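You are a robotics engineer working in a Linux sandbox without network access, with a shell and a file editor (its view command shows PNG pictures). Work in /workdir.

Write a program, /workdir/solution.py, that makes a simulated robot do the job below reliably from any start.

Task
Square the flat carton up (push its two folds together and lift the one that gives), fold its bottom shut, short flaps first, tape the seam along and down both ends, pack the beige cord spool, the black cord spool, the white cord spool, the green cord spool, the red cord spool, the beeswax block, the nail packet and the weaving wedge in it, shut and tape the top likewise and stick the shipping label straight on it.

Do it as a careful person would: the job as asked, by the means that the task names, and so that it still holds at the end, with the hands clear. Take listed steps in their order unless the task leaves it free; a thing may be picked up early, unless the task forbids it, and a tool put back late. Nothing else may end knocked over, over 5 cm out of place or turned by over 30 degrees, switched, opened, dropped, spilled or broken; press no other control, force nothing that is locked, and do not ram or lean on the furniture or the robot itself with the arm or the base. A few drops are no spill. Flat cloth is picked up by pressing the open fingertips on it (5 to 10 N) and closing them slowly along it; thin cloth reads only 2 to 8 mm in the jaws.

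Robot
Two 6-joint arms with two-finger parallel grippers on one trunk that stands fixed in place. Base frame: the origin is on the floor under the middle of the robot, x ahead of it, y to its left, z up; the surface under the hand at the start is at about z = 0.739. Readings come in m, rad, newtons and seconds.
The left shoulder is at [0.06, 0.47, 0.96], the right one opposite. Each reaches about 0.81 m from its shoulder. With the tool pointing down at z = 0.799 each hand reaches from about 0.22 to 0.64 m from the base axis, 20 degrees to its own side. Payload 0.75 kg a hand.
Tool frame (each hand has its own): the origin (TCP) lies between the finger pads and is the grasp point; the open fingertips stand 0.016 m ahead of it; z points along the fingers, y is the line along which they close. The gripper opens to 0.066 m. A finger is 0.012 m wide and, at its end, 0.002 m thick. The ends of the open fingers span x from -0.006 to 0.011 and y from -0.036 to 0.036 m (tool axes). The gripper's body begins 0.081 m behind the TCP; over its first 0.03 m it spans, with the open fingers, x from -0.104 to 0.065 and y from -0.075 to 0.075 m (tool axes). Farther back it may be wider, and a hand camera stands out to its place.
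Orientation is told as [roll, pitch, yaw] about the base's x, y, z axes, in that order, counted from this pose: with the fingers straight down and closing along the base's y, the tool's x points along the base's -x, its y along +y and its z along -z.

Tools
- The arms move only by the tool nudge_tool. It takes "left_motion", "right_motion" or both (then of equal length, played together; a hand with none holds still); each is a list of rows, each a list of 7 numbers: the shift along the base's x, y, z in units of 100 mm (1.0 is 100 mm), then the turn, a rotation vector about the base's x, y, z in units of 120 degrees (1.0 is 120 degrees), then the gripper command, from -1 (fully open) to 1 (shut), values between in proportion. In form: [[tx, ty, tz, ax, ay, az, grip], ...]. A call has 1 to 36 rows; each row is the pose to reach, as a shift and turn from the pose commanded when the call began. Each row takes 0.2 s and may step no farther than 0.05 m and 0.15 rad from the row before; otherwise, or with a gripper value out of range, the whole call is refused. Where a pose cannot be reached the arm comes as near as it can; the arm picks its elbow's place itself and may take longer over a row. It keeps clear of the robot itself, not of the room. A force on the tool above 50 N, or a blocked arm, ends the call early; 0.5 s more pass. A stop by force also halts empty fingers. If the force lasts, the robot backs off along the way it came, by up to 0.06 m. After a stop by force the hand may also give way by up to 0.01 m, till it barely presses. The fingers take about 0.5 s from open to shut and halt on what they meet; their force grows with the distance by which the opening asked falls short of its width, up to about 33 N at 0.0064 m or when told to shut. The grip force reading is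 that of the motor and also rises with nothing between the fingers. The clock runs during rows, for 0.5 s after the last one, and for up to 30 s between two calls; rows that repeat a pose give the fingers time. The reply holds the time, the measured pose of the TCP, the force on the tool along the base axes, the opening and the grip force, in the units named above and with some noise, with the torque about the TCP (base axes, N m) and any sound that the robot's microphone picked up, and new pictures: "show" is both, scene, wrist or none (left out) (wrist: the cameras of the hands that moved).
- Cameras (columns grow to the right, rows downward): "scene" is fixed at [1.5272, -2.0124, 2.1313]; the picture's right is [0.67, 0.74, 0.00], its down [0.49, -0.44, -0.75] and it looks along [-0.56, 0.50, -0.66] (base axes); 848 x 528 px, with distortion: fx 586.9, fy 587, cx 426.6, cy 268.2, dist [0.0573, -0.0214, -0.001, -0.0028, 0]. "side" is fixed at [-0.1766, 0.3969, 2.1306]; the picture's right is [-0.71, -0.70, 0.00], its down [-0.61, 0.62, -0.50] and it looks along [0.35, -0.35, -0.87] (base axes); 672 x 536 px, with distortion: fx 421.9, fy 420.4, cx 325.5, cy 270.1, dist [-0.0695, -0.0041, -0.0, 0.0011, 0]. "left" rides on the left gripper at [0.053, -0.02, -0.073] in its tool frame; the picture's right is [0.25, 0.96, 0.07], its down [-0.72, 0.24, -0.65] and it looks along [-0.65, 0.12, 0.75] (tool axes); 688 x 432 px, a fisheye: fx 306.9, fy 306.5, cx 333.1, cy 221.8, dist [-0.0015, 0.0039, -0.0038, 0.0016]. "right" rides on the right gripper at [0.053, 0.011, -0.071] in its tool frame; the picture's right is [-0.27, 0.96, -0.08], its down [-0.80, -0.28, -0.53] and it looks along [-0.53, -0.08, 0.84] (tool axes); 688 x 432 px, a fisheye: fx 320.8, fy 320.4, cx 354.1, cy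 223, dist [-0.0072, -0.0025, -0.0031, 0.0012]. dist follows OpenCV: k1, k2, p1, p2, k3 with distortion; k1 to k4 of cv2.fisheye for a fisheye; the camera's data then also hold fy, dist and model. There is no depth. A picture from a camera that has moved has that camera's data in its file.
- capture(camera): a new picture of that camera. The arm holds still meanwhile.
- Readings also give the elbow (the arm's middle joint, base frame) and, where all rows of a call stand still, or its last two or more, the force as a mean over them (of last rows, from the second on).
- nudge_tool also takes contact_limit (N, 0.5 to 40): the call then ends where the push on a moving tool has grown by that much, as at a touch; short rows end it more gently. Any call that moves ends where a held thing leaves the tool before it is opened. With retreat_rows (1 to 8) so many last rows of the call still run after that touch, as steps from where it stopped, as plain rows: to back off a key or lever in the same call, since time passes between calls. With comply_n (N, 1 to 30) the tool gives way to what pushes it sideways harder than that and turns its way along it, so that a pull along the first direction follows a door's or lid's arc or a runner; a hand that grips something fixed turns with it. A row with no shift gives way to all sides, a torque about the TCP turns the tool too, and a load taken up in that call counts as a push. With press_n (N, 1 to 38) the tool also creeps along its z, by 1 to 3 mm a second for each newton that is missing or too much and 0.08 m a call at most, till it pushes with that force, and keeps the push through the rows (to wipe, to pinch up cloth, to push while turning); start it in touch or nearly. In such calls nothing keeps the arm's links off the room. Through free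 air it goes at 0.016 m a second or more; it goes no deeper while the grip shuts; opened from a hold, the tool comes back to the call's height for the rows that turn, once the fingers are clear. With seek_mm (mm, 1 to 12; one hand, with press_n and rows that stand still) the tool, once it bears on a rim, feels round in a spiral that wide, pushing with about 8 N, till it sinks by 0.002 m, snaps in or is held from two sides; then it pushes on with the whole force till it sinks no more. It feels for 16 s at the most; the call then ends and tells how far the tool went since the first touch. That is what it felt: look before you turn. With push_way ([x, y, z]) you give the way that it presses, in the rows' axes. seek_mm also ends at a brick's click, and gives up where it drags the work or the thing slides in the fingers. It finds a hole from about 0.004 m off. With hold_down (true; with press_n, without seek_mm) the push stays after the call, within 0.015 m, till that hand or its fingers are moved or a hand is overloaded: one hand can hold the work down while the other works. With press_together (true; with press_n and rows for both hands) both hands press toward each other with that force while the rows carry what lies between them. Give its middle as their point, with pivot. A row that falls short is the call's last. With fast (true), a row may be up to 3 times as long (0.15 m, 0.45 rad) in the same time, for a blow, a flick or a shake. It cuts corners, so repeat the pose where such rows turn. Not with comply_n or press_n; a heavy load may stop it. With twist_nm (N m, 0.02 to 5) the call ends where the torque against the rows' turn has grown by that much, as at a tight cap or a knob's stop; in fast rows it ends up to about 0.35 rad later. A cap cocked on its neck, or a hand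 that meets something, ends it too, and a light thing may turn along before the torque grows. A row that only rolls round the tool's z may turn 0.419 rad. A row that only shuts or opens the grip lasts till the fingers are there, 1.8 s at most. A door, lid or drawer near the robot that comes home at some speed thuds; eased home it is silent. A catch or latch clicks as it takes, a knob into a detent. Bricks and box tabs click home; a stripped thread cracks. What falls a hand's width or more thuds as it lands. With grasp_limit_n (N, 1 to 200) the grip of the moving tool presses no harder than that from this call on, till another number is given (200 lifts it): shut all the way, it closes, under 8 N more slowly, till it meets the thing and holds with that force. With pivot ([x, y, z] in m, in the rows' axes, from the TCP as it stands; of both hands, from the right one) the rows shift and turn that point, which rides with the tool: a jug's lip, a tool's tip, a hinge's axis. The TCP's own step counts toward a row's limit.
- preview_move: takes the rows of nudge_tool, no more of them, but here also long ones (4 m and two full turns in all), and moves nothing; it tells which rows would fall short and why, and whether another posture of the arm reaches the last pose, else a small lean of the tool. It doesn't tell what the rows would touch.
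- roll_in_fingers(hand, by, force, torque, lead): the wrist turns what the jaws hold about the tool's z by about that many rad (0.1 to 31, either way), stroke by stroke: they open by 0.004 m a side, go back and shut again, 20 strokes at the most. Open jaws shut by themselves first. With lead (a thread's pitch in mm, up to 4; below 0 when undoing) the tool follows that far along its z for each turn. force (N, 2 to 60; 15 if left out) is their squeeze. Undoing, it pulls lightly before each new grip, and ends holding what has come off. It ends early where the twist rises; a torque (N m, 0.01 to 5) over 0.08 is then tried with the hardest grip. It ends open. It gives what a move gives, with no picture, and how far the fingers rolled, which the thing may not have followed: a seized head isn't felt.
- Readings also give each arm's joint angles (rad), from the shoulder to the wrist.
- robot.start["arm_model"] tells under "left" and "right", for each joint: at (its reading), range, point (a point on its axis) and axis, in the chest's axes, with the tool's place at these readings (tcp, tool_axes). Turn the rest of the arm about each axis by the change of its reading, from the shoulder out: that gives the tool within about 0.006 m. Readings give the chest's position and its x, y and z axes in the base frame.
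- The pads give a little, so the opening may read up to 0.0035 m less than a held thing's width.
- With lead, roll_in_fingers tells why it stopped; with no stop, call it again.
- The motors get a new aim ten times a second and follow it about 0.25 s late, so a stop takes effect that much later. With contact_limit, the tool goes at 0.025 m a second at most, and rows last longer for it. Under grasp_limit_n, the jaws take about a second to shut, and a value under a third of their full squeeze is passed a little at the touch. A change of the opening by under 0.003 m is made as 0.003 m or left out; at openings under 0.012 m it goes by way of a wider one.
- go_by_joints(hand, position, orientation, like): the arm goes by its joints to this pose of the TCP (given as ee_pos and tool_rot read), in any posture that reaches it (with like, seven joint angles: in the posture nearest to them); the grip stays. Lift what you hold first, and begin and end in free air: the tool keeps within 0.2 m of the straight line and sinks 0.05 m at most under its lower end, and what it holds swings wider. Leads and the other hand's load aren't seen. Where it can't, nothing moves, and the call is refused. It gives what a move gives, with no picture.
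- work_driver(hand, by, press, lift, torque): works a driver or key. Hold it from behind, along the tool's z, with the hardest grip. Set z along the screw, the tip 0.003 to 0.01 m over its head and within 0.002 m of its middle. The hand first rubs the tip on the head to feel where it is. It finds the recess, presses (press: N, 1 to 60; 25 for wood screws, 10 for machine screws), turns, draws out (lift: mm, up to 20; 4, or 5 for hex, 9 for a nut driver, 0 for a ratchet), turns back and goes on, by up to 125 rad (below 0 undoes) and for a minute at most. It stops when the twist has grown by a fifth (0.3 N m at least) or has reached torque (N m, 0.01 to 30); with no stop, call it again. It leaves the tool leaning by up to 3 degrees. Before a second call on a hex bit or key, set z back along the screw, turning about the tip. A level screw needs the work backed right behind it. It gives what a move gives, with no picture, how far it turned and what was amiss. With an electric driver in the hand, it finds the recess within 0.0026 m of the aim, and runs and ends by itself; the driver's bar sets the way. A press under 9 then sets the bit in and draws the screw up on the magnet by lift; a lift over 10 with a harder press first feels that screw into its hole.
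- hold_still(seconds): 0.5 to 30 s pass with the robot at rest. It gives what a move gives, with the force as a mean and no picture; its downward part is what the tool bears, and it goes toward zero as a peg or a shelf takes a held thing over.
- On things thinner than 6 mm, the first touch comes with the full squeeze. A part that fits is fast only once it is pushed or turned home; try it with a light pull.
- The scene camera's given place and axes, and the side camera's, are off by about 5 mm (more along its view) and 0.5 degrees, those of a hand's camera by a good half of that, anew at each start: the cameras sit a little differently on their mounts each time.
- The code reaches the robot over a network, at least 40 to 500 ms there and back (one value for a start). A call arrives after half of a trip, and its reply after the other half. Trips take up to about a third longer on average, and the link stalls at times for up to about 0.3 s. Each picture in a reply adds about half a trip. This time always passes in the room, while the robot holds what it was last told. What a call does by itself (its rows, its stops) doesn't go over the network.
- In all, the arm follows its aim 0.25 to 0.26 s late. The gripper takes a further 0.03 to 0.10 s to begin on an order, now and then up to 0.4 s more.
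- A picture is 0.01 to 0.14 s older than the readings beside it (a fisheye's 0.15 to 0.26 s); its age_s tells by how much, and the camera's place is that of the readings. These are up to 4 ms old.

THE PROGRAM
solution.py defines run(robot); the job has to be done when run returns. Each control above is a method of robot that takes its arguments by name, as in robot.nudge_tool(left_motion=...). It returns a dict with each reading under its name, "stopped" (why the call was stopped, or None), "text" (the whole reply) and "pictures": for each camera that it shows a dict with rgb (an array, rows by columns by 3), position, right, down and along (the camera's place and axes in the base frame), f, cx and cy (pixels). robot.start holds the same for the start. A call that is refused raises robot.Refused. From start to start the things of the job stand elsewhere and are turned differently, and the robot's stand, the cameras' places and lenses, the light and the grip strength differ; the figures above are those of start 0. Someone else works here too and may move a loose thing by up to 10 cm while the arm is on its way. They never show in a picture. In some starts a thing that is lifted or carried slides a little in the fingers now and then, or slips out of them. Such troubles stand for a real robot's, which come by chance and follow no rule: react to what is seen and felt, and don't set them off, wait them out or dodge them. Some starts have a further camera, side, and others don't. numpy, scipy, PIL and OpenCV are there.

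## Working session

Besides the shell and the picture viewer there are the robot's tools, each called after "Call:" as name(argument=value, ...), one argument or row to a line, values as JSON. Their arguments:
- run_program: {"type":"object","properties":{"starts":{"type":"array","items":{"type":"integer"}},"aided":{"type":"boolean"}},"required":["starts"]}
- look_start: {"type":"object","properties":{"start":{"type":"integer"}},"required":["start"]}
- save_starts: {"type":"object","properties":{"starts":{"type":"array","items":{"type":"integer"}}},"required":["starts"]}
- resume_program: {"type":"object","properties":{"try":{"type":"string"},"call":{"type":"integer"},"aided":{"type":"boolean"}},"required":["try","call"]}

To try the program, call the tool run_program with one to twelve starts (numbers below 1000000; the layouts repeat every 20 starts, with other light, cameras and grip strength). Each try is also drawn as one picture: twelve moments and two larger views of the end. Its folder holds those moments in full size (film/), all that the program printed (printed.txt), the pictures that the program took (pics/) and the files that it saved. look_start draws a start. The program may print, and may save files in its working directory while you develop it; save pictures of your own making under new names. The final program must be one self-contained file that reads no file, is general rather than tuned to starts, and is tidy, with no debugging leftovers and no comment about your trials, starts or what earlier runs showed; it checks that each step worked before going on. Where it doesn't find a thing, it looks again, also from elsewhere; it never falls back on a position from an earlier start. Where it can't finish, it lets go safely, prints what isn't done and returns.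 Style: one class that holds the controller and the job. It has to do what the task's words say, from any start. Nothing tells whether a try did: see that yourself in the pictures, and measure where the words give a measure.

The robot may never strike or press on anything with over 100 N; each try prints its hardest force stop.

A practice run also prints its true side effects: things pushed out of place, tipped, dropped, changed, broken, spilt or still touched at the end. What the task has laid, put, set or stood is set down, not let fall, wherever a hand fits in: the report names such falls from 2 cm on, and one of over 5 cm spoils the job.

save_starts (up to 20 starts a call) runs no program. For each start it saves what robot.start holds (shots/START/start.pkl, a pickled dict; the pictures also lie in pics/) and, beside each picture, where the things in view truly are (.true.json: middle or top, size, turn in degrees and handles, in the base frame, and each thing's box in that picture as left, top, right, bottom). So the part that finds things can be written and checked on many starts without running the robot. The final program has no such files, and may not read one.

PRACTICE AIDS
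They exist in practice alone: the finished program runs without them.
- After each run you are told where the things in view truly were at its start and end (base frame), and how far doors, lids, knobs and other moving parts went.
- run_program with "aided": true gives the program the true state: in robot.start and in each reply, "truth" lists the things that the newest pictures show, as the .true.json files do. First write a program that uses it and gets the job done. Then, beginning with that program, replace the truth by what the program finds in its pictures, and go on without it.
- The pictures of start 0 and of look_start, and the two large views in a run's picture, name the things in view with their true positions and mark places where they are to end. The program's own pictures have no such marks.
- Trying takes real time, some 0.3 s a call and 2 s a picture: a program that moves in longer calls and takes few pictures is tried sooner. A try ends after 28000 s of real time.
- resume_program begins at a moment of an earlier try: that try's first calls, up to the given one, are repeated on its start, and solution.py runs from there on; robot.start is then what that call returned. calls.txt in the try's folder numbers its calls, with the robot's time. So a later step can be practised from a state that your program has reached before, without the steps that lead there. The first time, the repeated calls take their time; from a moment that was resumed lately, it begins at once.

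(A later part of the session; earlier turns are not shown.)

```bash
cd /workdir && cat dev/src/60_tape.py dev/src/75_label.py
```

```text
    # ------------------------------------------------------------------ the tape gun

    def lying_gun(self, x):
        return gun_faces() @ pointing(x[2], 90, 180).T + [*x[:2], self.table + 0.03]

    def gun_steps(self, place, pitch):
        """The hand's way down to the lying gun, and the gun's way over its nose onto its edge and upright into the air."""
        def turned(yaw, pitch, roll):
            return rot(Z, yaw) @ rot(Y, pitch) @ rot(X, roll) @ pointing(0, 90, 180)

        grasp, yaw = np.array([*place[:2], self.table + 0.03]), place[2]
        nose = grasp + turned(yaw, 0, 0) @ GUN_NOSE
        shift = self.gun[:3]
        noses = [shift + exp_rot(share * self.gun[3:]) @ GUN_NOSE for share in (0, 0.6, 1)]
        aloft = [Step(nose + 0.06 * Z, turned(-28, 30, 70), noses[2]), Step(np.array([0.5, -0.38, self.table + 0.15]), turned(-35, 90, 90), noses[0])]
        for roll in range(6, 31, 2):
            down = [Step(grasp + (up - 0.01) * Z, turned(yaw, pitch, roll + 30 * up), shift + 0.01 * Z, 0.05) for up in (0.18, 0.055, 0)]
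            rise = [Step(nose, turned(*angles), at) for angles, at in zip(((yaw, 0, roll), (yaw, 3, 25), (yaw / 2 - 14, 7, 60)), noses)] + aloft
            with suppress(Trouble):
                self.posture("right", down + rise)
                return down, rise
        raise Trouble("the tape gun's place is out of reach")

    def with_gun(self, *steps):
        """The hand's steps for steps of the gun, as it now sits in the fingers."""
        twist = self.twist_way * np.interp(self.reading["right_finger_gap"] - self.seated_gap, *PRYING)
        shift, R = self.gun[:3], rot(Z, twist) @ exp_rot(self.gun[3:])
        return [step._replace(R=step.R @ R.T, at=shift + R @ step.at) for step in steps]

    def held_gun(self, faces, x):
        p, R = self.pose("right")
        return p + (faces @ exp_rot(x[3:]).T + x[:3]) @ R.T

    def gun_sits_well(self):
        """Measure how the gun sits in the fingers."""
        views = [self.view("right", fingers=()), self.view("left")]
        self.gun, _ = max((self.fit(views, redness, partial(self.held_gun, gun_faces()),
                                    [0.005, 0, slide, 0, pivot, 0], [0.02, 0.003, 0.02, 0.08, 0.15, 0.05], 70)
                           for slide, pivot in ((0.003, -0.05), (0.02, 0), (0.003, -0.4), (0.003, 0.4))), key=lambda choice: choice[1]); log('gun', (self.gun[:3] * 1000).round(), np.degrees(self.gun[3:]).round()); self.troll()
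        self.seated_gap, self.twist_way = self.reading["right_finger_gap"], 0
        return self.gun[2] < 0.015 and self.gun[0] > -0.008 and abs(self.gun[4]) < 0.25

    def sight_roller(self):
        """Measure where the roller is across the seam, along which the left hand's camera looks."""
        self.gun, match = self.fit([self.view("left")], warmth, partial(self.held_gun, tape_faces()), self.gun,
                                   [0.001, 0.001, 0.002, 0.01, 0.06, 0.01], 20); log('sight', np.degrees(self.gun[3:]).round(), round(match, 2))
        if match < 0.3:
            raise Trouble("the tape gun's roller is not to be seen")

    def take_gun(self, then):
        """Take the gun by its handle, which seats squarely as the shut fingers are turned on it."""
        views = self.look("right", TOOL_LOOKS[1:])
        self.tools = self.find_tools(views)
        handle = self.tools[1]
        guess = [*(handle.foot + 0.048 * heading(handle.azimuth))[:2], handle.azimuth]
        place, match = self.fit(views, redness, self.lying_gun, guess, [0.02, 0.02, 10], 20); log('gun at', place, round(match, 2))
        if match < 0.5:
            raise Trouble("the tape gun is not to be seen")
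        if self.gun_home is None:
            self.gun_home = place
        down, rise = self.gun_steps(place, SEATING_TURN)
        self.ready("right", down + rise + then)
        self.move(right=down[1], speed=0.12)
        seen, match = self.fit([self.view("right", fingers=())], redness, self.lying_gun, place, [0.01, 0.01, 3], 40); log('hover', seen, round(match, 2))
        if match < 0.25 or norm((seen - place)[:2]) > 0.012:
            raise Trouble("the tape gun has been moved")
        down, rise = self.gun_steps((place + seen) / 2, SEATING_TURN)
        self.move(right=down[2])
        if not 0.016 < self.grip("right", 0, hold=5, grasp_limit_n=200) < 0.034:
            raise Trouble("the fingers missed the tape gun's handle")
        self.has_gun = True; log('gap', self.reading["right_finger_gap"])
        self.move(right=rise[0]._replace(push=-4 * Z), spin=0.1, hold=1); log('gap', self.reading["right_finger_gap"], self.miss('right'))
        self.move(right=rise[1:3], speed=0.08, spin=0.35)
        self.load["right"] = GUN_LOAD; log('gap', self.reading["right_finger_gap"])
        self.move(right=rise[3:], speed=0.08, spin=0.35)

    def return_gun(self):
        self.gun_sits_well()
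        down, rise = self.gun_steps(self.gun_home, 0)
        self.move(right=rise[::-1], speed=0.08, spin=0.35)
        self.has_gun, self.gun, self.load["right"] = False, np.zeros(6), (0.0, 0 * Z)
        self.grip("right", 0.05)
        self.move(right=down[1::-1], speed=0.1)

    # ------------------------------------------------------------------ taping

    def roller(self, along, up, lean, forward=0.0, down=0.0):
        box = self.box
        return Step(box.point(along, -ROLLER_DRIFT, BOARD + up), pointing(box.azimuth - 90, 0, -lean), ROLLER, 0, forward * box.s - down * Z)

    def seam_hold(self, up, force=0.0):
        return Step(self.box.point(0.045, 0, BOARD + up), pointing(self.box.azimuth + 180, 50), gap=OPEN, push=-force * Z)

    def side_hold(self, up, force=0.0, forward=0.0):
        box = self.box
        return Step(box.point(0.03, 0.06, BOARD + up), pointing(box.azimuth + 90, 45), gap=OPEN, push=forward * box.s - force * Z)

    def roll(self, *places, speed=0.03, **options):
        self.move(right=self.with_gun(*(self.roller(*place) for place in places)), speed=speed, **options); self.troll(places[-1][2:])

    def roller_place(self):
        """Where the roller has got to: along the seam, across it, and above the carton's top."""
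        (p, R), (step,) = self.pose("right"), self.with_gun(self.roller(0, 0, 0))
        return (p + R @ step.at - step.point) @ rot(Z, self.box.azimuth)

    def stick_to_wall(self, wall, up, lean):
        """Press the roller on an end wall till the tape is heard to take; gives where it touches the wall."""
        end, rips = np.sign(wall), self.sounds.count("rip")
        self.move(right=self.here("right"))
        self.roll((wall, up, lean), (wall, up, lean, -3 * end), hold=1)
        self.twist_way = end
        wall = np.clip(self.roller_place()[0], wall - 0.008, wall + 0.008)
        early = self.sounds.count("rip") > rips
        for force in (5, 6, 6.8, 7.6, 8.5, 10, 11)[early:]:
            self.roll((wall, up, lean, -force * end), left=self.side_hold(0, 22, force / 2) if end > 0 else None, hold=2)
            if self.sounds.count("rip") > rips:
                return wall
        raise Trouble("the tape does not stick to the wall")

    def lay_tape(self):
        """Up the near wall, along the seam and down the far wall, where the gun is tipped onto its blade."""
        top, wall, self.sounds = ROLLER_RADIUS, HALF_LONG + BOARD + ROLLER_RADIUS, ""
        self.roll((-0.156, -0.03, -40), speed=0.06)
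        self.stick_to_wall(self.stick_to_wall(-wall, -0.029, -40), -0.002, -40)
        self.roll((-0.144, -0.002, -40))
        self.roll((-0.144, 0.028, -25), (-0.098, 0.028, 14), speed=0.05)
        self.roll((-0.098, top, 14), (-0.098, top, 14, 0, 7), hold=1)
        top = np.clip(self.roller_place()[2], top - 0.008, top + 0.004)
        self.roll((-0.098, top, 14, 1, 10), (-0.05, top, 14, 2, 10))
        if self.roller_place()[0] < -0.075:
            raise Trouble("the roller is caught")
        self.move(left=[self.seam_hold(0.03), self.side_hold(0.03), self.side_hold(0, 16)], speed=0.08); self.dbg()
        self.roll((0.03, top, 16, 2, 10))
        self.roll((0.122, top, 20, 1, 10), hold=1)
        self.roll((0.113, top, 24, 0, 4), (0.104, top, 64, 0, 4), hold=1)
        edge = np.clip(self.roller_place()[2] - ROLLER_RADIUS, -0.018, 0.008); log('EDGE', round(edge * 1000))
        self.roll((0.11, edge + 0.024, 64), (0.146, edge + 0.022, 66), (0.146, edge, 71), speed=0.05)
        wall = self.stick_to_wall(wall, edge, 71)
        whole, tail = "snap" not in self.sounds, edge - 0.023; log('WHOLE', whole)
        if self.roller_place()[2] > tail:
            wall = self.stick_to_wall(wall, tail, 62)
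        self.sounds = ""
        for lean in range(53, 20, -5):
            self.roll((wall, tail, lean, -5), spin=0.2)
            if "snap" in self.sounds:
                break
        self.roll((wall + 0.004, tail, 45), (0.16, tail + 0.004, 45), left=self.side_hold(0, 8), speed=0.08)
        return whole and "snap" in self.sounds

    def lift_gun(self):
        """Take the roller off the carton and back to where the seam begins."""
        along, _, up = (self.here("right").point - self.box.rim) @ rot(Z, self.box.azimuth)
        beside = 0.012 * np.sign(along) * self.box.s
        steps = [self.here("right", beside + 0.01 * Z), self.here("right", beside + (0.06 - up) * Z)]
        if along > 0:
            steps += self.with_gun(self.roller(along, 0.06, 25), Step(self.box.point(0, -0.03, 0.07), pointing(self.box.azimuth - 90, -15), ROLLER))
        self.move(right=steps + [self.roller(*TAPE_START)], speed=0.1)
        self.taping = False

    def tape_seam(self, side):
        self.bring(*TAPING_PLACES[side])
        self.ready("left", [self.seam_hold(up) for up in (0.1, 0, 0.03)] + [self.side_hold(up) for up in (0.03, 0)])
        self.move(left=[self.seam_hold(0.04, 2), self.seam_hold(0, 14)]); self.dbg()
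        self.take_gun([self.roller(*TAPE_START), self.roller(0.146, -0.01, 71)])
        self.move(right=self.roller(*TAPE_START), speed=0.1)
        if not self.gun_sits_well():
            raise Trouble("the tape gun slid in the fingers")
        self.sight_roller()
        self.taping = True
        self.taped = self.lay_tape(); log('SOUNDS', self.sounds)
        self.lift_gun()
        self.move(left=self.side_hold(0.08), speed=0.08)
        self.ready("left", [self.seam_hold(0.08)])
        self.return_gun()

    def shows_tape(self, views):
        """Whether the tape's colour shows all along the seam and down both end walls, wherever they are lit well enough."""
        box, ends = self.box, HALF_LONG + BOARD
        places = [(box.point(along, 0, BOARD), Z) for along in np.linspace(-0.11, 0.11, 12)]
        places += [(box.point(end * ends, 0, -down), end * box.s) for end in (1, -1) for down in (0.015, 0.03)]
        contrasts = []
        for point, normal in places:
            stripes = point + np.add.outer([-0.055, 0, 0.055], np.linspace(-0.012, 0.012, 9))[..., None] * box.n
            colours = [np.median(sample(view.colour, self.project(view, stripes)), 1)
                       for view in views if unit(self.camera(view)[0] - point) @ normal > 0.25]
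            hues = [np.log(colour + 2) @ [1, 0, -1] for colour in colours if colour[1, 0] > 60]
            contrasts.append(np.fmax.reduce([np.nan] + [hue[1] - np.fmin(hue[0], hue[2]) for hue in hues]))
        log('tape', (np.array(contrasts) * 100).round().tolist())
        return not np.any(np.array(contrasts) < 0.2)

    def tape(self, side):
        if not self.taped:
            self.tape_seam(side)
        if self.taped:
            self.bring(*TURNING_PLACE)
            views = self.box_views + [view for hand in HANDS for view in self.look(hand, [WALL_LOOK])]
            self.taped, self.seen_at = False, self.reading["time"]
            if self.flaps.min() > 70 and self.shows_tape(views):
                return
        raise Trouble("the tape does not run along the seam and down both ends")

    # ------------------------------------------------------------------ labelling

    def flat_label(self, x):
        corners = np.array([[1, 1, 0], [-1, 1, 0], [-1, -1, 0], [1, -1, 0]]) * LOOKS["label"][:3] / 2
        return outlines([corners @ rot(Z, x[3]).T + x[:3]], 48)

    def take_label(self, then):
        """Pinch the end of the label that stands out over the feeder, as flatly as the hand's room allows, and peel it off."""
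        views = self.look("right", TOOL_LOOKS[1:])
        self.tools = self.find_tools(views)
        guess = [*self.tools[0].foot + LOOKS["label"].height * Z, self.tools[0].azimuth]
        place, match = self.fit(views, whiteness, self.flat_label, guess, [0.01, 0.01, 0.003, 10], 15); log('label', place, place - guess, match)
        if match < 0.4:
            raise Trouble("the label is not to be seen on its feeder")

        def pinch(pitch, back, up, gap=0.0):
            return Step(place[:3] - (0.041 + back) * heading(place[3]) + up * Z, pointing(place[3], pitch, 90), gap=gap)

        def room(pitch):
            return min(0.008, *(clearance(hand_points(pinch(pitch, back, 0, 0.026)), self.tools[1::2]) for back in (0, 0.035)))

        pitch = max(range(22, 39, 4), key=room); log('pitch', pitch, room(pitch))
        take = [pinch(pitch, back, up, 0.026) for back, up in ((0.05, 0.08), (0.035, 0.002), (0, 0))]
        peel = [pinch(pitch, back, up) for back, up in ((0.01, 0.005), (0.04, 0.05), (0.04, 0.15))]
        self.ready("right", take + peel + then)
        self.move(right=take[1])
        self.move(right=take[2], speed=0.03)
        log(self.grip("right", 0, hold=5, grasp_limit_n=200))
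        self.move(right=peel[:2], speed=0.03); self.tlabel()
        self.move(right=[peel[2], then[0]], speed=0.1)

    def label_is_on(self):
        views = [view for hand in HANDS for view in self.look(hand, BOX_LOOKS[:1])]
        guess = [*self.box.point(0, LABEL_ACROSS, BOARD), self.box.azimuth]
        found, match = self.fit(views, whiteness, self.flat_label, guess, [0.02, 0.02, 0.003, 10], 25); log('on', found - guess, match); self.tlabel(); self.dbg()
        return match > 0.5

    def label(self):
        def lay(along, up, gap=0.0):
            return Step(self.box.point(along, LABEL_ACROSS, BOARD + up), pointing(self.box.azimuth, 30, 90), gap=gap)

        def press(along, up, force=0.0):
            return Step(self.box.point(along, LABEL_ACROSS, BOARD + up), pointing(self.box.azimuth + 180, 65), gap=0.04, push=-force * Z)

        def dab(*places):
            for along in places:
                self.move(left=[press(along, 0.012), press(along, 0, 6), press(along, 0, 6), press(along, 0.012)])

        self.bring(*TURNING_PLACE)
        if self.failures and self.label_is_on():
            return
        down = [lay(-0.045, 0.11), lay(-0.041, 0.04), lay(-0.041, 0.008)]
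        self.take_label(down)
        self.move(right=down[1], speed=0.03)
        self.move(right=down[2], speed=0.02)
        self.ready("left", [press(0.04, 0.08), press(0, 0)])
        dab(0.04, 0.015)
        self.move(left=[press(-0.005, 0.012), press(-0.005, 0, 8)])
        self.move(right=[lay(-0.041, 0.01, 0.012), lay(-0.08, 0.01, 0.012)], speed=0.02)
        self.move(right=lay(-0.16, 0.08, 0.012), speed=0.1)
        dab(-0.005, -0.028, -0.048)
        self.move(left=press(0, 0.1), speed=0.1)
        if not self.label_is_on():
            raise Trouble("the label is not on the carton")
```

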